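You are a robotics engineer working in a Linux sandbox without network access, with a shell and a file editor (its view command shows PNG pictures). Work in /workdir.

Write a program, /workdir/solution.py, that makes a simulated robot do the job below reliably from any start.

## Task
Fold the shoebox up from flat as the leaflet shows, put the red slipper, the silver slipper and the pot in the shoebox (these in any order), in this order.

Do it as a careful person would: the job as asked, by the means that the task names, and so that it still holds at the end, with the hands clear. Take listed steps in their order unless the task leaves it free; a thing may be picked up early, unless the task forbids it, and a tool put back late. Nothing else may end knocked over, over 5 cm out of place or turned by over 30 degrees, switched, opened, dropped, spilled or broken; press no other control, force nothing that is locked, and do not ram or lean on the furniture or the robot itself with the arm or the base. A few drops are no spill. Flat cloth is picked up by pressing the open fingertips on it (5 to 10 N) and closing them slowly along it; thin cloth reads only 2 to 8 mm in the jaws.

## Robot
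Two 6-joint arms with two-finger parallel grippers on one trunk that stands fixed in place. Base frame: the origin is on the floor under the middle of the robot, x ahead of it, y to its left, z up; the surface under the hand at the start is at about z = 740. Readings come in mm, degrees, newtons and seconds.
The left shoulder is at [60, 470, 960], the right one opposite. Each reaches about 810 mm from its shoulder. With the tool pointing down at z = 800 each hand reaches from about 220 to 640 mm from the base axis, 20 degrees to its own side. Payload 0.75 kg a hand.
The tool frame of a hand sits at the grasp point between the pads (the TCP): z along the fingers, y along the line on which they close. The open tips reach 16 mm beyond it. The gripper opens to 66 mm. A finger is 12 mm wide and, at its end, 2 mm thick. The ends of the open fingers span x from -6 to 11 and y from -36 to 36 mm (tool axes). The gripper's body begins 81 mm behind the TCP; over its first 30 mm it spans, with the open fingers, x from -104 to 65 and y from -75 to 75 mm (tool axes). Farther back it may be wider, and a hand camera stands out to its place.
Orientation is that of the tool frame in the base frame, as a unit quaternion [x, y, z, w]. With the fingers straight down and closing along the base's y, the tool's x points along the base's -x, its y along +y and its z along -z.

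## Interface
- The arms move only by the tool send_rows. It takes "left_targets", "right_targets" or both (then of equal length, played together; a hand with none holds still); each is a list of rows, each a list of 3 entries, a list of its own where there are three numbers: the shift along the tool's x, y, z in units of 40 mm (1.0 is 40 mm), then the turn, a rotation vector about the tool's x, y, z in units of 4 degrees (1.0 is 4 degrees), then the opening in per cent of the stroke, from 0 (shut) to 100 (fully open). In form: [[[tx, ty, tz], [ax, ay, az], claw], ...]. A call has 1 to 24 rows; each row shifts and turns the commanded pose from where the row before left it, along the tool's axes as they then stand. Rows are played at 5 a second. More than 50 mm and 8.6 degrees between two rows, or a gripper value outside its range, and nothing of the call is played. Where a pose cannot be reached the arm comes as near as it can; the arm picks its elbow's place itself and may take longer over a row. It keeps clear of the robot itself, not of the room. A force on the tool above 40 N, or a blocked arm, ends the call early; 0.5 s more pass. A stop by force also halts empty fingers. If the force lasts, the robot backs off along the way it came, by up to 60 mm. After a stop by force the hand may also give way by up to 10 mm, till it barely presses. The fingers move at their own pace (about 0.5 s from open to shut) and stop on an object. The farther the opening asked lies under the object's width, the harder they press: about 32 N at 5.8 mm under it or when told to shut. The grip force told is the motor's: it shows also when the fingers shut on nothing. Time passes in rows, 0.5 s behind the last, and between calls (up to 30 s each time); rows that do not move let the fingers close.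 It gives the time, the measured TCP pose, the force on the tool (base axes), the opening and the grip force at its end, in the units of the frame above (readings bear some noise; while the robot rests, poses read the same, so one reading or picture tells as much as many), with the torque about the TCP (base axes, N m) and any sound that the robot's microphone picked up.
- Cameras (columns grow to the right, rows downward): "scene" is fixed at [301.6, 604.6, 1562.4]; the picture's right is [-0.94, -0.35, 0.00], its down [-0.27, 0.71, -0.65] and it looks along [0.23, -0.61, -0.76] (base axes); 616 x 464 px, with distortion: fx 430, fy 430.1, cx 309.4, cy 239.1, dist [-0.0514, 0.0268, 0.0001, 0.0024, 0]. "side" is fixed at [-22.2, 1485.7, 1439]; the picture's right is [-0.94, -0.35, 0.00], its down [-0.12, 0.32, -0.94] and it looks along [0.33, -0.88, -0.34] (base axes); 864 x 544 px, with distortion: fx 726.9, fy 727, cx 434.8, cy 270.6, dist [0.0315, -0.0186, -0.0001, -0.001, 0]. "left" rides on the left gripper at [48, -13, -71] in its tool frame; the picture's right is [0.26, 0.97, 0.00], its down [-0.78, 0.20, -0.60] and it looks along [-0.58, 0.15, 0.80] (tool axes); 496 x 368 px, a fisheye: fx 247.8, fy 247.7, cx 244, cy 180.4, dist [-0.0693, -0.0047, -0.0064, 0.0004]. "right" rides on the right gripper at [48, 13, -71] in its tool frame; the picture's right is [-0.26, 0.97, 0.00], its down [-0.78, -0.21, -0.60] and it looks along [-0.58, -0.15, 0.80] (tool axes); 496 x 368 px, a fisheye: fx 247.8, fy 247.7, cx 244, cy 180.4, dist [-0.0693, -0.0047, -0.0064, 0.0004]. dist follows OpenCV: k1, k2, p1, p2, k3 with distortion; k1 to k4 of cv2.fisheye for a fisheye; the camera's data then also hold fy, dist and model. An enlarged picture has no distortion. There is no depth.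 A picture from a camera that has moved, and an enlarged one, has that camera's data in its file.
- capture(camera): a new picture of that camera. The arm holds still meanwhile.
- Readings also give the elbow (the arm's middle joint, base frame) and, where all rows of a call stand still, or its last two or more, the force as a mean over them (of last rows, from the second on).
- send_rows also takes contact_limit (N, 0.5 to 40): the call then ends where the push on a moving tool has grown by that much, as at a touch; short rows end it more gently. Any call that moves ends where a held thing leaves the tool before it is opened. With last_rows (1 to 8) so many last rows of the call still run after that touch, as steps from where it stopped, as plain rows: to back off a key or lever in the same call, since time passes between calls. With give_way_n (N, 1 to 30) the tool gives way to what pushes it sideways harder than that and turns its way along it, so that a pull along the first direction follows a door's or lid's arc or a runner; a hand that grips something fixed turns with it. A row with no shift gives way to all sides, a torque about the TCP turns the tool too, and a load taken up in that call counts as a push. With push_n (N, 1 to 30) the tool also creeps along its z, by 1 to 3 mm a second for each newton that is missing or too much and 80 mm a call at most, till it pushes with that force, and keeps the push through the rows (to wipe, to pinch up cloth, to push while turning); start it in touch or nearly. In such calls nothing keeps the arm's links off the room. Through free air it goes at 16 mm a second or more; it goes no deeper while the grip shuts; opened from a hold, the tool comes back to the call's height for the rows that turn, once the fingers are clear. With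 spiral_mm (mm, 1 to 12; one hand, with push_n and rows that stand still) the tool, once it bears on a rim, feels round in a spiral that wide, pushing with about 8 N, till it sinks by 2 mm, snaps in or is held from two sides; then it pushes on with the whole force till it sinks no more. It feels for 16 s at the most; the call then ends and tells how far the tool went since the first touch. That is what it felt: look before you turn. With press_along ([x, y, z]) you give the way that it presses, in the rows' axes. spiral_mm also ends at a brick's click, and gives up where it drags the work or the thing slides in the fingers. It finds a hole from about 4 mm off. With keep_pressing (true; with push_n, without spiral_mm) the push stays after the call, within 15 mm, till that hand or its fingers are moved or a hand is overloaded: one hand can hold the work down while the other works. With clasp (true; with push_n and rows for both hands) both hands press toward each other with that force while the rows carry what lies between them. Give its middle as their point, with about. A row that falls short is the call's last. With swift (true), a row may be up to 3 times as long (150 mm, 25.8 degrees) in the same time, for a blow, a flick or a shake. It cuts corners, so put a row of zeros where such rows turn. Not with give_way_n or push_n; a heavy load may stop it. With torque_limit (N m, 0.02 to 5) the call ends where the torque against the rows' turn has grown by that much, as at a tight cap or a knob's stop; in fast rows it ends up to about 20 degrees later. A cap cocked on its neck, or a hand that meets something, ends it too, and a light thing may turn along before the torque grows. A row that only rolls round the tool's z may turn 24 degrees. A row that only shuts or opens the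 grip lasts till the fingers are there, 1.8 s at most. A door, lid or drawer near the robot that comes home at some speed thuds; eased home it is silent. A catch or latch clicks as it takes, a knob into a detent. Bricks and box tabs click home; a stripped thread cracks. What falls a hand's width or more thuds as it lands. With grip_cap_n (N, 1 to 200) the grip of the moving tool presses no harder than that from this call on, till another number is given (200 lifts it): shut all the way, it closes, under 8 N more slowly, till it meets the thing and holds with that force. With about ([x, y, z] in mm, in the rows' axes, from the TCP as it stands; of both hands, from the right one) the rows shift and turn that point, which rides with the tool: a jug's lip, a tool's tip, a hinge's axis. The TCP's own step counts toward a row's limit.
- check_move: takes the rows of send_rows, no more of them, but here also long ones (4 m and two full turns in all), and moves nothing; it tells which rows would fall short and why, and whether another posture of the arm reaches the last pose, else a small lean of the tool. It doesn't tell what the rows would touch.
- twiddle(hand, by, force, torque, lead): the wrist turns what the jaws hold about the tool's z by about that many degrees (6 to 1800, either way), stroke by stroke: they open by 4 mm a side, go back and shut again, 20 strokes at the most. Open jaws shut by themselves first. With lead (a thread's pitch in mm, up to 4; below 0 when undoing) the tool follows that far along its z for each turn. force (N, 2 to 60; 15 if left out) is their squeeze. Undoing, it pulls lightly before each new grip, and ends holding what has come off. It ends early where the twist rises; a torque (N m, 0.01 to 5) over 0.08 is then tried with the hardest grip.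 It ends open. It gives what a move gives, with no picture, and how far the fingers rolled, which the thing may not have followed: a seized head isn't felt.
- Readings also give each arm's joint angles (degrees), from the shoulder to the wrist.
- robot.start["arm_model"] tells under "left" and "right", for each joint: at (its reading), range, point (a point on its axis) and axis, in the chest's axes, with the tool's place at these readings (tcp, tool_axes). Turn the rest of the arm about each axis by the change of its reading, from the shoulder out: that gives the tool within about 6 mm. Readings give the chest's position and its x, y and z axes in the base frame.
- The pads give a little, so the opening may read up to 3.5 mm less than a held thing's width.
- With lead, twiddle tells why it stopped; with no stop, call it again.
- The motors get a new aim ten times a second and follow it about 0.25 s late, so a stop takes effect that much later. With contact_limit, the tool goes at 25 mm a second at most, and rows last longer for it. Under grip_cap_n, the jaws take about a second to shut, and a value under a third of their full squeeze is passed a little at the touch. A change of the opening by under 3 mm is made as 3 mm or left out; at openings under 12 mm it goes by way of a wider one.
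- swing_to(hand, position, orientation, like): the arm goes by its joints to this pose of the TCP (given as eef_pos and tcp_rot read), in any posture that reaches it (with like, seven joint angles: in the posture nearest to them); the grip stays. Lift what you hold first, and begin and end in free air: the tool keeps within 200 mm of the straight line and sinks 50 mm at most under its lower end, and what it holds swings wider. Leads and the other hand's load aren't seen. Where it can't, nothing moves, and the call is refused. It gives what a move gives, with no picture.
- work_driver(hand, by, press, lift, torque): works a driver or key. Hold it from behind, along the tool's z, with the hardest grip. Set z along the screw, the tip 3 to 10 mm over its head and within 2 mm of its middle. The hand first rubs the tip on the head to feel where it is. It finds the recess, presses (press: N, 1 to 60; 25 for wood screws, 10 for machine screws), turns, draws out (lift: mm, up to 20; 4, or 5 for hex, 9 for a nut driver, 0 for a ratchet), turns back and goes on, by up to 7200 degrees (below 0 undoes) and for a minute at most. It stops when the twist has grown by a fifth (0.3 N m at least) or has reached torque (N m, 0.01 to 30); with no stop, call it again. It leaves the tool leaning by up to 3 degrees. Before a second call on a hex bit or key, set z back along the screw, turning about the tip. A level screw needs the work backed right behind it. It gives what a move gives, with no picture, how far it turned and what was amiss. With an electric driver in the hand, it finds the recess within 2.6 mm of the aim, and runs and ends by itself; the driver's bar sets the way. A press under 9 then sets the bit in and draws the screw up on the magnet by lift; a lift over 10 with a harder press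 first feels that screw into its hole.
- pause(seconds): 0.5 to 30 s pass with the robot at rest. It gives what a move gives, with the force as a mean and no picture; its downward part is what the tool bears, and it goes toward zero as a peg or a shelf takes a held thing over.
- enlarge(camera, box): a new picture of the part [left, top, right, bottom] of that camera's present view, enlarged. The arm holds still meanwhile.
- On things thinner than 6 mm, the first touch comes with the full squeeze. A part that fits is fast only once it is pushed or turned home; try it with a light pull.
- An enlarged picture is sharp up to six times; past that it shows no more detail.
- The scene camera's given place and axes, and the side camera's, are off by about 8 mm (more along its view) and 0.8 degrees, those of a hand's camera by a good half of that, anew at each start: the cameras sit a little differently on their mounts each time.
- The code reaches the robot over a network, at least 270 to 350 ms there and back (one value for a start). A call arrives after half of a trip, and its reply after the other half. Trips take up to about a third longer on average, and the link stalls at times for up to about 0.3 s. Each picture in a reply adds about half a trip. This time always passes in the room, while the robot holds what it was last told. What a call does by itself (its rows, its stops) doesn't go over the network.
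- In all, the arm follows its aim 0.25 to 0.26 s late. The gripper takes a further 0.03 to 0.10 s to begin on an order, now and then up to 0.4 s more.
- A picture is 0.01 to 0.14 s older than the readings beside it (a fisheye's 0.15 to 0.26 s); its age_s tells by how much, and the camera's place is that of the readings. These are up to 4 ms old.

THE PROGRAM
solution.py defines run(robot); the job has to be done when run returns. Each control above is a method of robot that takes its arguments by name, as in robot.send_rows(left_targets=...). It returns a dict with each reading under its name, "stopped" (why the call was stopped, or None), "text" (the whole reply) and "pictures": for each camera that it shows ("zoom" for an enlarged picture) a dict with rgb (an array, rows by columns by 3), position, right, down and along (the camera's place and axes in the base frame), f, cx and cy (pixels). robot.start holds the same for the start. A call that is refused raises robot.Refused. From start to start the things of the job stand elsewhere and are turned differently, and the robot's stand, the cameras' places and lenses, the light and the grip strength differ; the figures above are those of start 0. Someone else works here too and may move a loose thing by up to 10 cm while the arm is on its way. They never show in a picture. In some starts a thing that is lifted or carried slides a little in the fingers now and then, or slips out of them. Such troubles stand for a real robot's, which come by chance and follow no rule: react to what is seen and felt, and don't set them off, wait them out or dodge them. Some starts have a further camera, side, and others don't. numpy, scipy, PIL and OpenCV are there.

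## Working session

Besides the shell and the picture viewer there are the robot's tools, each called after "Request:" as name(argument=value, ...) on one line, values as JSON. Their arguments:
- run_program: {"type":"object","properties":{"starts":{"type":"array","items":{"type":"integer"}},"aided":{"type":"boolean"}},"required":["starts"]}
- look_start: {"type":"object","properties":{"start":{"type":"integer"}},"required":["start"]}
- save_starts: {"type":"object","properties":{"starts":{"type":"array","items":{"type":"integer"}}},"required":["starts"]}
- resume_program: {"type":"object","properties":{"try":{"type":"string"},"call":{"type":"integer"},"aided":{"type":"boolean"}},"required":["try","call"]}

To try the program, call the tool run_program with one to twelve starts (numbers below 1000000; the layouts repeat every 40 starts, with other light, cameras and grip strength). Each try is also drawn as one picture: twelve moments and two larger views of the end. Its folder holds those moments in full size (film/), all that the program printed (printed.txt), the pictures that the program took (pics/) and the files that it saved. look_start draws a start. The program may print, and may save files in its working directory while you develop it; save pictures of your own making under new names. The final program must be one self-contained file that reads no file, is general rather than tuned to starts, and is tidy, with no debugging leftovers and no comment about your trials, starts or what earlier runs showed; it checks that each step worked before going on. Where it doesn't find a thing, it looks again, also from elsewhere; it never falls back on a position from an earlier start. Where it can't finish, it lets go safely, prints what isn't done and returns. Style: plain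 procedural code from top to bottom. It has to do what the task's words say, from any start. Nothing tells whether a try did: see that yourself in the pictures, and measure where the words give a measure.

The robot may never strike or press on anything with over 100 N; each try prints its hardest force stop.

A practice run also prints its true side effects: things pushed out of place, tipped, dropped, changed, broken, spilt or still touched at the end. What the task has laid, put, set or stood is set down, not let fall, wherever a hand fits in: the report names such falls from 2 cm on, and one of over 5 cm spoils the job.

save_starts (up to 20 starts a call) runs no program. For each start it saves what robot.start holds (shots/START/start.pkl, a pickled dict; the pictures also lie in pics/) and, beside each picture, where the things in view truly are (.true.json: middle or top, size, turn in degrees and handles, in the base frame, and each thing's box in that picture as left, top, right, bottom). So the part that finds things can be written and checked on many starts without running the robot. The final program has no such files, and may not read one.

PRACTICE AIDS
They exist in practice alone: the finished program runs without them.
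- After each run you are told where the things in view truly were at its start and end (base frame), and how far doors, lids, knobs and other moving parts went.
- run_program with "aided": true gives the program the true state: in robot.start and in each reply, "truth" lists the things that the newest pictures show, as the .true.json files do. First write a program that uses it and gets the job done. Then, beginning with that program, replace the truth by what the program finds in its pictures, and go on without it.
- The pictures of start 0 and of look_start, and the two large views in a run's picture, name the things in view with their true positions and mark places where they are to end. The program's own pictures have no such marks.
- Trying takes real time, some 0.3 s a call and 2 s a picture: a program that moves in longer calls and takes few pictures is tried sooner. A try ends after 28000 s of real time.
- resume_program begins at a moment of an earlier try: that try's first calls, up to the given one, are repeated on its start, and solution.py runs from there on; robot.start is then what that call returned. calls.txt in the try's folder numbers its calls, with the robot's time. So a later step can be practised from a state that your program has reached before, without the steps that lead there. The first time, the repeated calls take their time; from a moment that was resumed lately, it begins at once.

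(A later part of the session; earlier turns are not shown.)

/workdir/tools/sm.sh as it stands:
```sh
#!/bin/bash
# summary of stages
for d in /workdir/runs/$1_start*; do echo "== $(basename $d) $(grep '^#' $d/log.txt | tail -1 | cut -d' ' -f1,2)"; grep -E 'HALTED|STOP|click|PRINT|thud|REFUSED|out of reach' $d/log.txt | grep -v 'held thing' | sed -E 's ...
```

Request:
run_program(starts=[2017,57,2008,2011,17,2057], aided=true)

```text
start 2017: the program ran to its end; ended at 991 s after 462 calls; force stops 1, the hardest at 40 N; side effects: none; picture: runs/071_start2017/film.png
truly, at the start (base frame, mm): shoebox middle [280.0, 46.0, 741.0], turned 85.0 degrees; red slipper middle [348.0, 356.0, 758.0], turned -121.0 degrees; shoebox inside top [276.0, 47.0, 742.0], turned 85.0 degrees; silver slipper middle [296.0, -268.0, 758.0], turned -4.0 degrees; pot middle [426.0, -240.0, 759.0], turned -64.0 degrees; shoebox right outer wall middle [292.0, 180.0, 741.0], turned to 0.0 degrees (shut 90.0, open 0.0); shoebox right front ear middle [395.0, 175.0, 741.0], turned to 0.0 degrees (shut 90.0, open 0.0); shoebox right wall top middle [295.0, 211.0, 741.0], turned to 0.0 degrees (shut 90.0, open 0.0); shoebox front wall middle [385.0, 37.0, 741.0], turned to 0.0 degrees (shut 90.0, open 0.0); shoebox right inner wall middle [298.0, 241.0, 741.0], turned to 0.0 degrees (shut 90.0, open 0.0); shoebox right back ear middle [190.0, 193.0, 741.0], turned to 0.0 degrees (shut 90.0, open 0.0); shoebox back wall middle [176.0, 56.0, 741.0], turned to -0.0 degrees (shut 90.0, open 0.0); shoebox left inner wall middle [263.0, -149.0, 741.0], turned to 0.0 degrees (shut 90.0, open 0.0); shoebox left wall top middle [266.0, -118.0, 741.0], turned to 0.0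 degrees (shut 90.0, open 0.0); shoebox leaflet middle [607.0, 87.0, 873.0], turned -92.0 degrees; shoebox left front ear middle [371.0, -100.0, 741.0], turned to 0.0 degrees (shut 90.0, open 0.0)
truly, at the end (base frame, mm): shoebox middle [341.0, -23.0, 741.0], turned 98.0 degrees; red slipper middle [329.0, 28.0, 760.0], turned -82.0 degrees; shoebox inside top [337.0, -24.0, 742.0], turned 98.0 degrees; silver slipper middle [343.0, -39.0, 760.0], turned -82.0 degrees; pot middle [349.0, -89.0, 761.0], turned -66.0 degrees; shoebox left wall top middle [355.0, -126.0, 798.0], turned to 87.9 degrees (shut 90.0, open 0.0); shoebox left back ear middle [314.0, -132.0, 768.0], turned to 89.6 degrees (shut 90.0, open 0.0); shoebox left outer wall middle [356.0, -128.0, 770.0], turned to 89.5 degrees (shut 90.0, open 0.0); shoebox left inner wall middle [355.0, -123.0, 770.0], turned to 91.4 degrees (shut 90.0, open 0.0); shoebox left front ear middle [397.0, -120.0, 768.0], turned to 89.6 degrees (shut 90.0, open 0.0); shoebox right wall top middle [326.0, 80.0, 798.0], turned to 88.7 degrees (shut 90.0, open 0.0); shoebox right front ear middle [368.0, 85.0, 768.0], turned to 89.6 degrees (shut 90.0, open 0.0); shoebox right outer wall middle [326.0, 82.0, 770.0], turned to 89.5 degrees (shut 90.0, open 0.0); shoebox right inner wall middle [326.0, 77.0, 770.0], turned to 90.6 degrees (shut 90.0, open 0.0); shoebox right back ear middle [284.0, 74.0, 768.0], turned to 89.6 degrees (shut 90.0, open 0.0); shoebox back wall middle [265.0, -34.0, 770.0], turned to 89.3 degrees (shut 90.0, open 0.0)
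truly, parts that move: shoebox right outer wall turns from 90 (shut) to 0 (open) degrees: 0 at the start, -0.1 to 90.4 on the way, 89.5 at the end; shoebox right front ear turns from 90 (shut) to 0 (open) degrees: 0 at the start, -73.5 to 158.9 on the way, 89.6 at the end; shoebox right wall top turns from 90 (shut) to 0 (open) degrees: 0 at the start, -0.4 to 104.2 on the way, 88.7 at the end; shoebox front wall turns from 90 (shut) to 0 (open) degrees: 0 at the start, 0 to 162.7 on the way, 89.3 at the end; shoebox right inner wall turns from 90 (shut) to 0 (open) degrees: 0 at the start, 0 to 104.3 on the way, 90.6 at the end; shoebox right back ear turns from 90 (shut) to 0 (open) degrees: 0 at the start, -71.4 to 160.2 on the way, 89.6 at the end; shoebox back wall turns from 90 (shut) to 0 (open) degrees: -0 at the start, -0 to 161.7 on the way, 89.3 at the end; shoebox left inner wall turns from 90 (shut) to 0 (open) degrees: 0 at the start, 0 to 106.2 on the way, 91.4 at the end

start 57: the program ran to its end; ended at 856 s after 394 calls; force stops 0; side effects: none; picture: runs/071_start57/film.png
truly, at the start (base frame, mm): shoebox middle [280.0, 46.0, 741.0], turned 85.0 degrees; red slipper middle [348.0, 356.0, 758.0], turned -121.0 degrees; shoebox inside top [276.0, 47.0, 742.0], turned 85.0 degrees; silver slipper middle [296.0, -268.0, 758.0], turned -5.0 degrees; pot middle [426.0, -241.0, 759.0], turned -64.0 degrees; shoebox left inner wall middle [263.0, -149.0, 741.0], turned to 0.0 degrees (shut 90.0, open 0.0); shoebox left front ear middle [371.0, -100.0, 741.0], turned to 0.0 degrees (shut 90.0, open 0.0); shoebox left wall top middle [266.0, -118.0, 741.0], turned to 0.0 degrees (shut 90.0, open 0.0); shoebox left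 outer wall middle [269.0, -88.0, 741.0], turned to 0.0 degrees (shut 90.0, open 0.0); shoebox left back ear middle [166.0, -82.0, 741.0], turned to 0.0 degrees (shut 90.0, open 0.0); shoebox front wall middle [385.0, 37.0, 741.0], turned to 0.0 degrees (shut 90.0, open 0.0); shoebox right outer wall middle [292.0, 180.0, 741.0], turned to 0.0 degrees (shut 90.0, open 0.0); shoebox back wall middle [176.0, 55.0, 741.0], turned to -0.0 degrees (shut 90.0, open 0.0); shoebox right wall top middle [295.0, 211.0, 741.0], turned to 0.0 degrees (shut 90.0, open 0.0); shoebox right back ear middle [190.0, 193.0, 741.0], turned to 0.0 degrees (shut 90.0, open 0.0); shoebox right front ear middle [395.0, 174.0, 741.0], turned to 0.0 degrees (shut 90.0, open 0.0)
truly, at the end (base frame, mm): shoebox middle [342.0, -23.0, 741.0], turned 97.0 degrees; red slipper middle [333.0, 26.0, 760.0], turned -82.0 degrees; shoebox inside top [338.0, -24.0, 742.0], turned 97.0 degrees; silver slipper middle [342.0, -39.0, 760.0], turned -83.0 degrees; pot middle [350.0, -91.0, 761.0], turned -66.0 degrees; shoebox left wall top middle [355.0, -126.0, 798.0], turned to 88.5 degrees (shut 90.0, open 0.0); shoebox left back ear middle [313.0, -131.0, 768.0], turned to 89.6 degrees (shut 90.0, open 0.0); shoebox left outer wall middle [355.0, -128.0, 770.0], turned to 89.5 degrees (shut 90.0, open 0.0); shoebox left inner wall middle [355.0, -123.0, 770.0], turned to 90.8 degrees (shut 90.0, open 0.0); shoebox left front ear middle [397.0, -121.0, 768.0], turned to 89.6 degrees (shut 90.0, open 0.0); shoebox right wall top middle [329.0, 80.0, 798.0], turned to 88.3 degrees (shut 90.0, open 0.0); shoebox right outer wall middle [329.0, 82.0, 770.0], turned to 89.5 degrees (shut 90.0, open 0.0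); shoebox right front ear middle [371.0, 85.0, 768.0], turned to 89.6 degrees (shut 90.0, open 0.0); shoebox right inner wall middle [329.0, 77.0, 770.0], turned to 91.0 degrees (shut 90.0, open 0.0); shoebox right back ear middle [287.0, 74.0, 768.0], turned to 89.6 degrees (shut 90.0, open 0.0); shoebox back wall middle [266.0, -33.0, 770.0], turned to 89.3 degrees (shut 90.0, open 0.0)
truly, parts that move: shoebox left inner wall turns from 90 (shut) to 0 (open) degrees: 0 at the start, 0 to 105.7 on the way, 90.8 at the end; shoebox left front ear turns from 90 (shut) to 0 (open) degrees: 0 at the start, -72.6 to 157.6 on the way, 89.6 at the end; shoebox left wall top turns from 90 (shut) to 0 (open) degrees: 0 at the start, 0 to 103.4 on the way, 88.5 at the end; shoebox left outer wall turns from 90 (shut) to 0 (open) degrees: 0 at the start, -0.1 to 90.4 on the way, 89.5 at the end; shoebox left back ear turns from 90 (shut) to 0 (open) degrees: 0 at the start, -71.6 to 159.4 on the way, 89.6 at the end; shoebox front wall turns from 90 (shut) to 0 (open) degrees: 0 at the start, 0 to 162.4 on the way, 89.4 at the end; shoebox right outer wall turns from 90 (shut) to 0 (open) degrees: 0 at the start, -0.1 to 90.4 on the way, 89.5 at the end; shoebox back wall turns from 90 (shut) to 0 (open) degrees: -0 at the start, -0 to 161.7 on the way, 89.3 at the end

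start 2008: the program ran to its end; ended at 845 s after 385 calls; force stops 0; side effects: none; picture: runs/071_start2008/film.png
truly, at the start (base frame, mm): shoebox middle [434.0, -37.0, 741.0], turned -63.0 degrees; red slipper middle [361.0, 325.0, 758.0], turned 12.0 degrees; shoebox inside top [438.0, -35.0, 742.0], turned -63.0 degrees; silver slipper middle [445.0, -330.0, 758.0], turned -157.0 degrees; pot middle [583.0, -286.0, 759.0], turned -98.0 degrees; shoebox left wall top middle [360.0, 111.0, 741.0], turned to 0.0 degrees (shut 90.0, open 0.0); shoebox left outer wall middle [374.0, 83.0, 741.0], turned to 0.0 degrees (shut 90.0, open 0.0); shoebox left inner wall middle [346.0, 138.0, 741.0], turned to 0.0 degrees (shut 90.0, open 0.0); shoebox left back ear middle [464.0, 132.0, 741.0], turned to 0.0 degrees (shut 90.0, open 0.0); shoebox right front ear middle [404.0, -206.0, 741.0], turned to 0.0 degrees (shut 90.0, open 0.0); shoebox front wall middle [341.0, -84.0, 741.0], turned to 0.0 degrees (shut 90.0, open 0.0); shoebox left front ear middle [280.0, 40.0, 741.0], turned to 0.0 degrees (shut 90.0, open 0.0); shoebox right outer wall middle [495.0, -157.0, 741.0], turned to 0.0 degrees (shut 90.0, open 0.0); shoebox right wall top middle [509.0, -185.0, 741.0], turned to 0.0 degrees (shut 90.0, open 0.0); shoebox back wall middle [528.0, 10.0, 741.0], turned to 0.0 degrees (shut 90.0, open 0.0); shoebox right inner wall middle [522.0, -212.0, 741.0], turned to 0.0 degrees (shut 90.0, open 0.0)
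truly, at the end (base frame, mm): shoebox middle [361.0, 2.0, 741.0], turned -83.0 degrees; red slipper middle [350.0, 52.0, 760.0], turned 97.0 degrees; shoebox inside top [365.0, 2.0, 742.0], turned -83.0 degrees; silver slipper middle [364.0, -12.0, 760.0], turned -82.0 degrees; pot middle [371.0, -62.0, 761.0], turned -100.0 degrees; shoebox right wall top middle [375.0, -101.0, 798.0], turned to 88.0 degrees (shut 90.0, open 0.0); shoebox left wall top middle [348.0, 105.0, 798.0], turned to 88.3 degrees (shut 90.0, open 0.0); shoebox right front ear middle [333.0, -106.0, 768.0], turned to 89.6 degrees (shut 90.0, open 0.0); shoebox right outer wall middle [375.0, -103.0, 770.0], turned to 89.5 degrees (shut 90.0, open 0.0); shoebox left outer wall middle [348.0, 107.0, 770.0], turned to 89.5 degrees (shut 90.0, open 0.0); shoebox left back ear middle [390.0, 110.0, 768.0], turned to 89.6 degrees (shut 90.0, open 0.0); shoebox right inner wall middle [374.0, -98.0, 770.0], turned to 91.2 degrees (shut 90.0, open 0.0); shoebox left inner wall middle [348.0, 102.0, 770.0], turned to 90.9 degrees (shut 90.0, open 0.0); shoebox left front ear middle [306.0, 99.0, 768.0], turned to 89.6 degrees (shut 90.0, open 0.0); shoebox right back ear middle [416.0, -95.0, 768.0], turned to 89.6 degrees (shut 90.0, open 0.0); shoebox front wall middle [286.0, -8.0, 770.0], turned to 89.7 degrees (shut 90.0, open 0.0)
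truly, parts that move: shoebox left wall top turns from 90 (shut) to 0 (open) degrees: 0 at the start, 0 to 103.2 on the way, 88.3 at the end; shoebox left outer wall turns from 90 (shut) to 0 (open) degrees: 0 at the start, -0.1 to 90.4 on the way, 89.5 at the end; shoebox left inner wall turns from 90 (shut) to 0 (open) degrees: 0 at the start, 0 to 105.9 on the way, 90.9 at the end; shoebox left back ear turns from 90 (shut) to 0 (open) degrees: 0 at the start, -73.2 to 156.9 on the way, 89.6 at the end; shoebox right front ear turns from 90 (shut) to 0 (open) degrees: 0 at the start, -72.1 to 159.1 on the way, 89.6 at the end; shoebox front wall turns from 90 (shut) to 0 (open) degrees: 0 at the start, 0 to 162 on the way, 89.7 at the end; shoebox left front ear turns from 90 (shut) to 0 (open) degrees: 0 at the start, -72.1 to 160.3 on the way, 89.6 at the end; shoebox right outer wall turns from 90 (shut) to 0 (open) degrees: 0 at the start, -0.1 to 90.4 on the way, 89.5 at the end

start 2011: the program ran to its end; ended at 851 s after 402 calls; force stops 0; side effects: none; picture: runs/071_start2011/film.png
truly, at the start (base frame, mm): shoebox middle [437.0, 50.0, 741.0], turned -109.0 degrees; red slipper middle [344.0, 379.0, 758.0], turned 8.0 degrees; shoebox inside top [441.0, 48.0, 742.0], turned -109.0 degrees; silver slipper middle [391.0, -279.0, 758.0], turned 146.0 degrees; pot middle [564.0, -240.0, 759.0], turned -81.0 degrees; shoebox right inner wall middle [374.0, -136.0, 741.0], turned to 0.0 degrees (shut 90.0, open 0.0); shoebox right wall top middle [384.0, -107.0, 741.0], turned to 0.0 degrees (shut 90.0, open 0.0); shoebox right outer wall middle [394.0, -78.0, 741.0], turned to 0.0 degrees (shut 90.0, open 0.0); shoebox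 right back ear middle [490.0, -114.0, 741.0], turned to 0.0 degrees (shut 90.0, open 0.0); shoebox right front ear middle [295.0, -47.0, 741.0], turned to 0.0 degrees (shut 90.0, open 0.0); shoebox back wall middle [536.0, 16.0, 741.0], turned to 0.0 degrees (shut 90.0, open 0.0); shoebox front wall middle [338.0, 83.0, 741.0], turned to 0.0 degrees (shut 90.0, open 0.0); shoebox left front ear middle [384.0, 213.0, 741.0], turned to 0.0 degrees (shut 90.0, open 0.0); shoebox left outer wall middle [481.0, 177.0, 741.0], turned to 0.0 degrees (shut 90.0, open 0.0); shoebox left wall top middle [491.0, 206.0, 741.0], turned to 0.0 degrees (shut 90.0, open 0.0); shoebox left inner wall middle [500.0, 235.0, 741.0], turned to 0.0 degrees (shut 90.0, open 0.0)
truly, at the end (base frame, mm): shoebox middle [364.0, 3.0, 741.0], turned -83.0 degrees; red slipper middle [360.0, 56.0, 760.0], turned 98.0 degrees; shoebox inside top [368.0, 4.0, 742.0], turned -83.0 degrees; silver slipper middle [363.0, -10.0, 760.0], turned 99.0 degrees; pot middle [370.0, -62.0, 761.0], turned -85.0 degrees; shoebox right wall top middle [377.0, -100.0, 798.0], turned to 89.3 degrees (shut 90.0, open 0.0); shoebox left wall top middle [352.0, 106.0, 798.0], turned to 89.1 degrees (shut 90.0, open 0.0); shoebox right front ear middle [335.0, -105.0, 768.0], turned to 89.6 degrees (shut 90.0, open 0.0); shoebox right outer wall middle [377.0, -102.0, 770.0], turned to 89.5 degrees (shut 90.0, open 0.0); shoebox left outer wall middle [352.0, 108.0, 770.0], turned to 89.5 degrees (shut 90.0, open 0.0); shoebox right inner wall middle [377.0, -97.0, 770.0], turned to 90.0 degrees (shut 90.0, open 0.0); shoebox left back ear middle [393.0, 111.0, 768.0], turned to 89.6 degrees (shut 90.0, open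 0.0); shoebox left inner wall middle [352.0, 103.0, 770.0], turned to 90.2 degrees (shut 90.0, open 0.0); shoebox left front ear middle [310.0, 101.0, 768.0], turned to 89.6 degrees (shut 90.0, open 0.0); shoebox right back ear middle [418.0, -95.0, 768.0], turned to 89.6 degrees (shut 90.0, open 0.0); shoebox front wall middle [289.0, -6.0, 770.0], turned to 89.6 degrees (shut 90.0, open 0.0)
truly, parts that move: shoebox right inner wall turns from 90 (shut) to 0 (open) degrees: 0 at the start, 0 to 105.9 on the way, 90 at the end; shoebox right wall top turns from 90 (shut) to 0 (open) degrees: 0 at the start, 0 to 101.5 on the way, 89.3 at the end; shoebox right outer wall turns from 90 (shut) to 0 (open) degrees: 0 at the start, -0.1 to 90.4 on the way, 89.5 at the end; shoebox right back ear turns from 90 (shut) to 0 (open) degrees: 0 at the start, -73.5 to 158.9 on the way, 89.6 at the end; shoebox right front ear turns from 90 (shut) to 0 (open) degrees: 0 at the start, -72.9 to 159.8 on the way, 89.6 at the end; shoebox back wall turns from 90 (shut) to 0 (open) degrees: 0 at the start, 0 to 162.8 on the way, 89.7 at the end; shoebox front wall turns from 90 (shut) to 0 (open) degrees: 0 at the start, 0 to 162.2 on the way, 89.6 at the end; shoebox left front ear turns from 90 (shut) to 0 (open) degrees: 0 at the start, -72.9 to 160.5 on the way, 89.6 at the end

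start 17: the program ran to its end; ended at 877 s after 405 calls; force stops 0; side effects: none; picture: runs/071_start17/film.png
truly, at the start (base frame, mm): shoebox middle [280.0, 46.0, 741.0], turned 85.0 degrees; red slipper middle [348.0, 356.0, 758.0], turned -121.0 degrees; shoebox inside top [276.0, 47.0, 742.0], turned 85.0 degrees; silver slipper middle [296.0, -268.0, 758.0], turned -5.0 degrees; pot middle [426.0, -241.0, 759.0], turned -64.0 degrees; shoebox left front ear middle [371.0, -100.0, 741.0], turned to 0.0 degrees (shut 90.0, open 0.0); shoebox left wall top middle [266.0, -118.0, 741.0], turned to 0.0 degrees (shut 90.0, open 0.0); shoebox left outer wall middle [269.0, -88.0, 741.0], turned to 0.0 degrees (shut 90.0, open 0.0); shoebox left inner wall middle [263.0, -149.0, 741.0], turned to 0.0 degrees (shut 90.0, open 0.0); shoebox front wall middle [385.0, 37.0, 741.0], turned to 0.0 degrees (shut 90.0, open 0.0); shoebox left back ear middle [166.0, -82.0, 741.0], turned to 0.0 degrees (shut 90.0, open 0.0); shoebox right outer wall middle [292.0, 180.0, 741.0], turned to 0.0 degrees (shut 90.0, open 0.0); shoebox right front ear middle [395.0, 174.0, 741.0], turned to 0.0 degrees (shut 90.0, open 0.0); shoebox right wall top middle [295.0, 211.0, 741.0], turned to 0.0 degrees (shut 90.0, open 0.0); shoebox right inner wall middle [298.0, 241.0, 741.0], turned to 0.0 degrees (shut 90.0, open 0.0); shoebox right back ear middle [190.0, 193.0, 741.0], turned to 0.0 degrees (shut 90.0, open 0.0)
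truly, at the end (base frame, mm): shoebox middle [344.0, -17.0, 741.0], turned 97.0 degrees; red slipper middle [336.0, 30.0, 760.0], turned -81.0 degrees; shoebox inside top [340.0, -17.0, 742.0], turned 97.0 degrees; silver slipper middle [346.0, -39.0, 760.0], turned -83.0 degrees; pot middle [351.0, -86.0, 761.0], turned -67.0 degrees; shoebox left wall top middle [357.0, -120.0, 798.0], turned to 88.8 degrees (shut 90.0, open 0.0); shoebox left back ear middle [315.0, -125.0, 768.0], turned to 89.6 degrees (shut 90.0, open 0.0); shoebox left outer wall middle [357.0, -122.0, 770.0], turned to 89.5 degrees (shut 90.0, open 0.0); shoebox left inner wall middle [357.0, -117.0, 770.0], turned to 90.4 degrees (shut 90.0, open 0.0); shoebox right wall top middle [330.0, 86.0, 798.0], turned to 89.1 degrees (shut 90.0, open 0.0); shoebox left front ear middle [399.0, -114.0, 768.0], turned to 89.6 degrees (shut 90.0, open 0.0); shoebox right outer wall middle [330.0, 88.0, 770.0], turned to 89.5 degrees (shut 90.0, open 0.0); shoebox right front ear middle [372.0, 91.0, 768.0], turned to 89.6 degrees (shut 90.0, open 0.0); shoebox right inner wall middle [331.0, 83.0, 770.0], turned to 90.2 degrees (shut 90.0, open 0.0); shoebox right back ear middle [289.0, 81.0, 768.0], turned to 89.6 degrees (shut 90.0, open 0.0); shoebox back wall middle [268.0, -27.0, 770.0], turned to 89.4 degrees (shut 90.0, open 0.0)
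truly, parts that move: shoebox left front ear turns from 90 (shut) to 0 (open) degrees: 0 at the start, -72.2 to 158 on the way, 89.6 at the end; shoebox left wall top turns from 90 (shut) to 0 (open) degrees: 0 at the start, 0 to 104 on the way, 88.8 at the end; shoebox left outer wall turns from 90 (shut) to 0 (open) degrees: 0 at the start, -0.1 to 90.5 on the way, 89.5 at the end; shoebox left inner wall turns from 90 (shut) to 0 (open) degrees: 0 at the start, 0 to 102.7 on the way, 90.4 at the end; shoebox front wall turns from 90 (shut) to 0 (open) degrees: 0 at the start, 0 to 162.4 on the way, 89.6 at the end; shoebox left back ear turns from 90 (shut) to 0 (open) degrees: 0 at the start, -71.5 to 160.4 on the way, 89.6 at the end; shoebox right outer wall turns from 90 (shut) to 0 (open) degrees: 0 at the start, -0.6 to 90.5 on the way, 89.5 at the end; shoebox right front ear turns from 90 (shut) to 0 (open) degrees: 0 at the start, -72.2 to 158.7 on the way, 89.6 at the end

start 2057: the program ran to its end; ended at 849 s after 386 calls; force stops 0; side effects: none; picture: runs/071_start2057/film.png
truly, at the start (base frame, mm): shoebox middle [280.0, 46.0, 741.0], turned 85.0 degrees; red slipper middle [348.0, 356.0, 758.0], turned -121.0 degrees; shoebox inside top [276.0, 47.0, 742.0], turned 85.0 degrees; silver slipper middle [296.0, -268.0, 758.0], turned -4.0 degrees; pot middle [426.0, -240.0, 759.0], turned -64.0 degrees; shoebox right outer wall middle [292.0, 180.0, 741.0], turned to 0.0 degrees (shut 90.0, open 0.0); shoebox right front ear middle [395.0, 175.0, 741.0], turned to 0.0 degrees (shut 90.0, open 0.0); shoebox front wall middle [385.0, 37.0, 741.0], turned to 0.0 degrees (shut 90.0, open 0.0); shoebox right wall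 top middle [295.0, 211.0, 741.0], turned to 0.0 degrees (shut 90.0, open 0.0); shoebox right inner wall middle [298.0, 241.0, 741.0], turned to 0.0 degrees (shut 90.0, open 0.0); shoebox right back ear middle [190.0, 193.0, 741.0], turned to 0.0 degrees (shut 90.0, open 0.0); shoebox back wall middle [176.0, 56.0, 741.0], turned to -0.0 degrees (shut 90.0, open 0.0); shoebox leaflet middle [607.0, 87.0, 873.0], turned -92.0 degrees; shoebox left front ear middle [371.0, -100.0, 741.0], turned to 0.0 degrees (shut 90.0, open 0.0); shoebox left wall top middle [266.0, -118.0, 741.0], turned to 0.0 degrees (shut 90.0, open 0.0); shoebox left inner wall middle [263.0, -149.0, 741.0], turned to 0.0 degrees (shut 90.0, open 0.0)
truly, at the end (base frame, mm): shoebox middle [347.0, -21.0, 741.0], turned 98.0 degrees; red slipper middle [336.0, 30.0, 760.0], turned -82.0 degrees; shoebox inside top [343.0, -21.0, 742.0], turned 98.0 degrees; silver slipper middle [339.0, -39.0, 760.0], turned -82.0 degrees; pot middle [354.0, -91.0, 761.0], turned -67.0 degrees; shoebox left wall top middle [361.0, -124.0, 798.0], turned to 88.1 degrees (shut 90.0, open 0.0); shoebox left back ear middle [319.0, -129.0, 768.0], turned to 89.6 degrees (shut 90.0, open 0.0); shoebox left outer wall middle [361.0, -126.0, 770.0], turned to 89.5 degrees (shut 90.0, open 0.0); shoebox left inner wall middle [360.0, -121.0, 770.0], turned to 91.2 degrees (shut 90.0, open 0.0); shoebox left front ear middle [402.0, -118.0, 768.0], turned to 89.6 degrees (shut 90.0, open 0.0); shoebox right wall top middle [332.0, 82.0, 798.0], turned to 89.5 degrees (shut 90.0, open 0.0); shoebox right outer wall middle [332.0, 84.0, 770.0], turned to 89.5 degrees (shut 90.0, open 0.0); shoebox right front ear middle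 [374.0, 88.0, 768.0], turned to 89.6 degrees (shut 90.0, open 0.0); shoebox right inner wall middle [333.0, 79.0, 770.0], turned to 89.8 degrees (shut 90.0, open 0.0); shoebox right back ear middle [291.0, 76.0, 768.0], turned to 89.6 degrees (shut 90.0, open 0.0); shoebox back wall middle [271.0, -31.0, 770.0], turned to 89.3 degrees (shut 90.0, open 0.0)
truly, parts that move: shoebox right outer wall turns from 90 (shut) to 0 (open) degrees: 0 at the start, -0.1 to 90.4 on the way, 89.5 at the end; shoebox right front ear turns from 90 (shut) to 0 (open) degrees: 0 at the start, -72.2 to 157.6 on the way, 89.6 at the end; shoebox front wall turns from 90 (shut) to 0 (open) degrees: 0 at the start, 0 to 162.4 on the way, 89.4 at the end; shoebox right wall top turns from 90 (shut) to 0 (open) degrees: 0 at the start, 0 to 104.1 on the way, 89.5 at the end; shoebox right inner wall turns from 90 (shut) to 0 (open) degrees: 0 at the start, -0.1 to 101.3 on the way, 89.8 at the end; shoebox right back ear turns from 90 (shut) to 0 (open) degrees: 0 at the start, -71.5 to 160.1 on the way, 89.6 at the end; shoebox back wall turns from 90 (shut) to 0 (open) degrees: -0 at the start, -0 to 161.6 on the way, 89.3 at the end; shoebox left front ear turns from 90 (shut) to 0 (open) degrees: 0 at the start, -72.2 to 157 on the way, 89.6 at the end
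```

```bash
cd /workdir && ls && ls src tools dev && bash tools/sm.sh 071 2>&1 | head -120
```

```text
dev
pics
runs
shots
solution.py
src
start0
tools
view
dev:
__pycache__
aid.py
ctr
fold.py
kin.py
lib0.py
lib1.py
lib2.py
lib3.py
maps.pkl
sol_051.py
sol_062.py
sol_068.py
sol_dev.py
sol_fuzz.py
src_054
vis0.py
watch.py
wrap.py

src:
a_base.py
b_see.py
c_look.py
d_fold.py
e_plan.py
f_pack.py
g_run.py

tools:
__pycache__
build.py
calfit.py
cam.py
clear.py
ds.py
dyn.py
geom.py
last.sh
lg.sh
lint.py
mont.py
ov.py
plot.py
sm.sh
sub.py
== 071_start17 #405 877s
#294 633s roll_end:1214 R[-2 -1 -1] F[-2 7 14] o8.7/4 LWT=89 LIW=92 click, click
#332 718s roll_end:1214 L[-2 2 -2] F[ 1 -6 18] o7.7/17 [345_-29_-173.0] RWT=89 RIW=91 click, click
 [340.9 -14.6 7.5] [344 -17 -172.5] FW=90 BW=89 LFE=90 LBE=90 RFE=90 RBE=90 LOW=90 LWT=89 LIW=90 ROW=90 RWT=89 RIW=90
== 071_start2008 #385 844s
#275 597s roll_end:1214 R[-2 -1 -1] F[ 1 11 16] o8.6/4 RWT=88 RIW=92 click, click
#312 683s roll_end:1214 L[-2 1 -3] F[ 2 -10 11] o9.0/6 [362_-6_6.9] LWT=88 LIW=92 click, click
 [361.2 0.9 8. ] [361 2 7.3] FW=90 BW=89 LFE=90 LBE=90 RFE=90 RBE=90 LOW=90 LWT=88 LIW=91 ROW=90 RWT=88 RIW=91
== 071_start2011 #402 850s
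#276 584s roll_end:1214 R[-2 -2 -2] F[ 1 9 16] o10.1/3 [363_-5_6.4] LOW=1 RWT=90 RIW=91 click, click
#314 667s roll_end:1214 L[-3 1 -2] F[ 4 -13 15] o8.3/6 [364_-4_6.0] LWT=89 LIW=91 click, click
< put_in @346 HALTED the silver slipper is no longer where it was [364 3 6.8] FW=90 BW=90 LFE=90 LBE=90 RFE=90 RBE=90 LOW=90 LWT=89 LIW=90 ROW=90 RWT=89 RIW=90
 [362.5 0. 6.9] [364 3 6.8] FW=90 BW=90 LFE=90 LBE=90 RFE=90 RBE=90 LOW=90 LWT=89 LIW=90 ROW=90 RWT=89 RIW=90
== 071_start2017 #462 990s
#149 310s meet_edge:1117 R[-2 -1 1] F[2 2 7] o65.8/1 STOP row 1 (right hand): the force on the tool passed its limit at 40 N (the readings are from 
< do_step @149 HALTED row 1 (right hand): the force on the tool passed its limit at 40 N (the readings are from [361 -97 -161.7] FW=90 BW=1 LFE=-37 RFE=-37 LWT=1 RWT=1
#334 710s roll_end:1214 R[-3 -0 -2] F[ 0 11 16] o8.7/4 [343_-30_-171.5] LWT=88 LIW=92 click, click
#370 793s roll_end:1214 L[-1 2 -2] F[ 1 -7 11] o9.0/5 [342_-29_-171.7] RBE=90 RWT=89 RIW=92 click, click
 [338.8 -21.8 8.4] [341 -23 -171.8] FW=89 BW=89 LFE=90 LBE=90 RFE=90 RBE=90 LOW=90 LWT=88 LIW=91 ROW=90 RWT=89 RIW=91
== 071_start2057 #386 849s
#277 607s roll_end:1214 R[-4 0 -2] F[-0 11 15] o9.9/4 [348_-27_-172.4] LWT=88 LIW=92 click, click
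#313 692s roll_end:1214 L[-0 2 -2] F[ 1 -7 9] o9.9/5 BW=89 RBE=90 RWT=90 RIW=91 click, click
 [344.3 -20.4 7.8] [347 -21 -172.2] FW=89 BW=89 LFE=90 LBE=90 RFE=90 RBE=90 LOW=90 LWT=88 LIW=91 ROW=90 RWT=90 RIW=90
== 071_start57 #394 856s
#271 588s roll_end:1214 R[-4 -1 -1] F[ 1 12 21] o8.3/3 [345_-32_-172.3] LWT=89 LIW=92 click, click
#309 673s roll_end:1214 L[-1 2 -1] F[ 2 -10 14] o8.5/5 [344_-30_-172.6] RIW=92 click, click
< put_in @322 HALTED the red slipper is no longer where it was [344 -31 -172.6] FW=89 BW=89 LFE=90 LBE=90 RFE=90 RBE=90 LOW=90 LWT=88 LIW=91 ROW=90 RWT=88 RIW=91
 [339.6 -22.6 7.5] [342 -23 -172.9] FW=89 BW=89 LFE=90 LBE=90 RFE=90 RBE=90 LOW=90 LWT=88 LIW=91 ROW=90 RWT=88 RIW=91
```

```bash
cd /workdir && grep -n meet_edge runs/071_start*/log.txt | head -80
```

```text
runs/071_start17/log.txt:132:#111 232s meet_edge:1112  L[-1 -0  1] F[ 1 -2  3] o62.1/0   
runs/071_start17/log.txt:133:#112 235s meet_edge:1113  L[-2  1 -0] F[15 -9 -2] o62.7/2   
runs/071_start17/log.txt:134:#113 236s meet_edge:1118  L[-1  3 -0] F[13 -2 -1] o63.2/4 [327_50_-172.5]  
runs/071_start17/log.txt:137:#116 242s meet_edge:1112  L[-0 -0  0] F[-10   8   2] o65.6/0   
runs/071_start17/log.txt:138:#117 244s meet_edge:1113  L[-3 -1  0] F[13 -6  1] o66.0/2   
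runs/071_start17/log.txt:139:#118 245s meet_edge:1118  L[-2  1 -0] F[18 -8 -2] o66.0/2 [326_51_-171.5]  
runs/071_start17/log.txt:179:#151 313s meet_edge:1112  R[-1  0 -0] F[2 0 3] o62.1/0   
runs/071_start17/log.txt:180:#152 315s meet_edge:1113  R[0 0 1] F[-7 -6  5] o62.7/3   
runs/071_start17/log.txt:181:#153 316s meet_edge:1118  R[1 1 1] F[-13 -11  12] o63.6/5 [373_-95_-160.3]  
runs/071_start17/log.txt:184:#156 322s meet_edge:1112  R[1 1 1] F[ 5  6 -5] o65.6/0   
runs/071_start17/log.txt:185:#157 325s meet_edge:1113  R[-4 -0  1] F[-16 -10  17] o66.0/1   
runs/071_start17/log.txt:186:#158 326s meet_edge:1117  R[-1  1  1] F[-13 -10  15] o66.0/1   
runs/071_start17/log.txt:187:#159 327s meet_edge:1118  R[-0  2  2] F[-16 -12  11] o66.0/1   
runs/071_start17/log.txt:328:#270 576s meet_edge:1112  R[-1  1  1] F[2 0 4] o62.1/0   
runs/071_start17/log.txt:329:#271 578s meet_edge:1113  R[ 0 -3  1] F[ -7 -12  13] o63.1/3   
runs/071_start17/log.txt:330:#272 579s meet_edge:1117  R[0 0 1] F[ -6 -10  11] o62.9/4   
runs/071_start17/log.txt:331:#273 580s meet_edge:1118  R[1 0 2] F[ -8 -14   8] o63.2/5   
runs/071_start17/log.txt:334:#276 586s meet_edge:1112  R[1 0 1] F[ 6  4 -4] o65.6/0   
runs/071_start17/log.txt:335:#277 588s meet_edge:1113  R[ 1 -5  1] F[ -8 -14  17] o66.0/1   
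runs/071_start17/log.txt:336:#278 589s meet_edge:1117  R[ 1 -3  1] F[ -7 -14  18] o66.0/1   
runs/071_start17/log.txt:337:#279 590s meet_edge:1117  R[0 3 1] F[-6 -7  4] o66.0/0   
runs/071_start17/log.txt:338:#280 592s meet_edge:1118  R[ 1 -0  2] F[ -4 -12  10] o66.0/1   
runs/071_start17/log.txt:374:#312 665s meet_edge:1112  L[-0  0 -1] F[-1  1  4] o61.5/0   
runs/071_start17/log.txt:375:#313 668s meet_edge:1113  L[ 0 -1  1] F[-7  9  8] o62.1/1   
runs/071_start17/log.txt:376:#314 669s meet_edge:1118  L[ 0 -0  1] F[-10  17  11] o63.1/5   
runs/071_start17/log.txt:379:#317 674s meet_edge:1112  L[-0 -1 -0] F[ 7 -7 -5] o66.0/0   
runs/071_start17/log.txt:380:#318 677s meet_edge:1113  L[0 3 1] F[-9 18 16] o66.0/0   
runs/071_start17/log.txt:381:#319 678s meet_edge:1117  L[ 0 -1  1] F[-2  6  2] o66.0/0   
runs/071_start17/log.txt:382:#320 679s meet_edge:1118  L[-0 -0  1] F[-11  19  10] o66.0/1   
runs/071_start2008/log.txt:122:#101 219s meet_edge:1112  R[-0  3  1] F[3 2 3] o61.9/0   
runs/071_start2008/log.txt:123:#102 221s meet_edge:1113  R[-1  1  1] F[13  6 -2] o62.5/2 [395_-43_-14.0]  
runs/071_start2008/log.txt:124:#103 222s meet_edge:1118  R[-1 -1  1] F[21  7 -2] o63.2/4 [394_-43_-14.9]  
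runs/071_start2008/log.txt:127:#106 228s meet_edge:1112  R[ 1 -1  1] F[-14  -9   2] o65.5/0   
runs/071_start2008/log.txt:128:#107 230s meet_edge:1113  R[-2 -1  1] F[15  7  1] o66.1/1 [393_-43_-15.0]  
runs/071_start2008/log.txt:129:#108 232s meet_edge:1118  R[-2 -0  1] F[21 10 -1] o66.1/1 [393_-43_-15.2]  
runs/071_start2008/log.txt:156:#131 276s meet_edge:1112  L[0 1 1] F[ 2 -3  3] o61.9/0   
runs/071_start2008/log.txt:157:#132 278s meet_edge:1113  L[ 5  2 -1] F[-6  9  2] o62.3/0   
runs/071_start2008/log.txt:158:#133 280s meet_edge:1118  L[ 3  2 -2] F[-13  16   7] o63.4/5   
runs/071_start2008/log.txt:161:#136 285s meet_edge:1112  L[-0  1 -0] F[  4 -10  -4] o66.1/0   
runs/071_start2008/log.txt:162:#137 288s meet_edge:1113  L[ 5  4 -1] F[-4  7  3] o66.1/0   
runs/071_start2008/log.txt:163:#138 289s meet_edge:1118  L[ 2  2 -2] F[-12  13   4] o66.1/1 [392_-43_-16.1]  
runs/071_start2008/log.txt:181:#154 320s meet_edge:1112  L[-0  0  2] F[ 1 -2  3] o61.9/0   
runs/071_start2008/log.txt:182:#155 322s meet_edge:1113  L[ 5  2 -2] F[-6  9  3] o62.3/0   
runs/071_start2008/log.txt:183:#156 323s meet_edge:1118  L[ 3  2 -2] F[-10   9   7] o63.2/4   
runs/071_start2008/log.txt:186:#159 329s meet_edge:1112  L[-0  1 -2] F[  5 -10  -4] o66.1/0   
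runs/071_start2008/log.txt:187:#160 331s meet_edge:1113  L[ 2  1 -2] F[-8  8  6] o66.1/0   
runs/071_start2008/log.txt:188:#161 332s meet_edge:1118  L[ 2  1 -2] F[-11  12   6] o66.1/1   
runs/071_start2008/log.txt:304:#254 542s meet_edge:1112  R[ 0 -0 -1] F[3 1 4] o61.9/0   
runs/071_start2008/log.txt:305:#255 545s meet_edge:1113  R[ 0 -3  1] F[-12 -16  15] o63.2/5   
runs/071_start2008/log.txt:306:#256 546s meet_edge:1117  R[0 2 1] F[ -9 -13  10] o62.8/3   
runs/071_start2008/log.txt:307:#257 547s meet_edge:1118  R[ 1 -0  1] F[-12 -18  10] o63.5/5 [361_-8_7.1]  
runs/071_start2008/log.txt:310:#260 553s meet_edge:1112  R[ 2  1 -0] F[ 7  5 -5] o66.1/0 [361_-8_7.0]  
runs/071_start2008/log.txt:311:#261 555s meet_edge:1113  R[ 2 -2  1] F[ -9 -15  14] o66.1/0   
runs/071_start2008/log.txt:312:#262 556s meet_edge:1117  R[2 2 1] F[ -8 -11  10] o66.1/0   
runs/071_start2008/log.txt:313:#263 557s meet_edge:1118  R[ 2 -0  1] F[ -5 -15   8] o66.1/0   
runs/071_start2008/log.txt:347:#293 631s meet_edge:1112  L[-1 -2 -1] F[ 0 -2  3] o61.9/0   
runs/071_start2008/log.txt:348:#294 633s meet_edge:1113  L[-2 -4 -1] F[-4  6  3] o61.9/0   
runs/071_start2008/log.txt:349:#295 634s meet_edge:1118  L[-1 -1 -1] F[-10  15   8] o63.4/5   
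runs/071_start2008/log.txt:352:#298 640s meet_edge:1112  L[ 0 -1 -0] F[ 7 -7 -6] o65.5/0   
runs/071_start2008/log.txt:353:#299 642s meet_edge:1113  L[-2 -3  0] F[-4  6  3] o65.5/0   
runs/071_start2008/log.txt:354:#300 644s meet_edge:1118  L[-2 -1 -1] F[-6 11  6] o66.1/1   
runs/071_start2011/log.txt:122:#102 214s meet_edge:1112  R[-1  2 -1] F[-0  1  3] o61.9/0   
runs/071_start2011/log.txt:123:#103 216s meet_edge:1113  R[-1  0  0] F[13  5 -3] o62.6/2 [399_-28_-19.4]  
runs/071_start2011/log.txt:124:#104 217s meet_edge:1118  R[-1 -2  0] F[20  5 -1] o63.4/4 [398_-28_-20.2]  
runs/071_start2011/log.txt:127:#107 223s meet_edge:1112  R[-1 -0 -1] F[-14  -9   1] o65.9/0   
runs/071_start2011/log.txt:128:#108 225s meet_edge:1113  R[-3  1  0] F[13  5 -1] o65.9/1   
runs/071_start2011/log.txt:129:#109 226s meet_edge:1118  R[-1 -0  0] F[16  4 -3] o65.9/1 [397_-28_-20.5]  
runs/071_start2011/log.txt:156:#132 270s meet_edge:1112  L[1 0 0] F[ 2 -3  2] o61.9/0   
runs/071_start2011/log.txt:157:#133 272s meet_edge:1113  L[-1  1 -1] F[-11  11  11] o63.0/4   
runs/071_start2011/log.txt:158:#134 274s meet_edge:1118  L[ 0  0 -1] F[-13  11   9] o63.4/6   
runs/071_start2011/log.txt:161:#137 279s meet_edge:1112  L[ 1 -2 -0] F[ 5 -9 -4] o65.5/0   
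runs/071_start2011/log.txt:162:#138 282s meet_edge:1113  L[ 1 -1 -0] F[-10  13   9] o65.9/2   
runs/071_start2011/log.txt:163:#139 283s meet_edge:1118  L[-0 -1 -1] F[-15  15  11] o65.9/2   
runs/071_start2011/log.txt:181:#155 313s meet_edge:1112  L[ 0 -1 -0] F[ 1 -1  2] o61.9/0   
runs/071_start2011/log.txt:182:#156 315s meet_edge:1113  L[ 4  1 -1] F[-5  9  3] o61.9/1   
runs/071_start2011/log.txt:183:#157 316s meet_edge:1118  L[ 8  1 -0] F[-7  9  5] o62.3/1   
runs/071_start2011/log.txt:186:#160 322s meet_edge:1112  L[ 1 -2  0] F[ 6 -9 -3] o65.9/0   
runs/071_start2011/log.txt:187:#161 324s meet_edge:1113  L[-1 -0 -1] F[-9  8 12] o65.9/0   
runs/071_start2011/log.txt:188:#162 325s meet_edge:1118  L[ 7  0 -0] F[-6  8  3] o65.9/0   
runs/071_start2011/log.txt:304:#255 530s meet_edge:1112  R[ 0  2 -0] F[2 0 3] o61.9/0   
```

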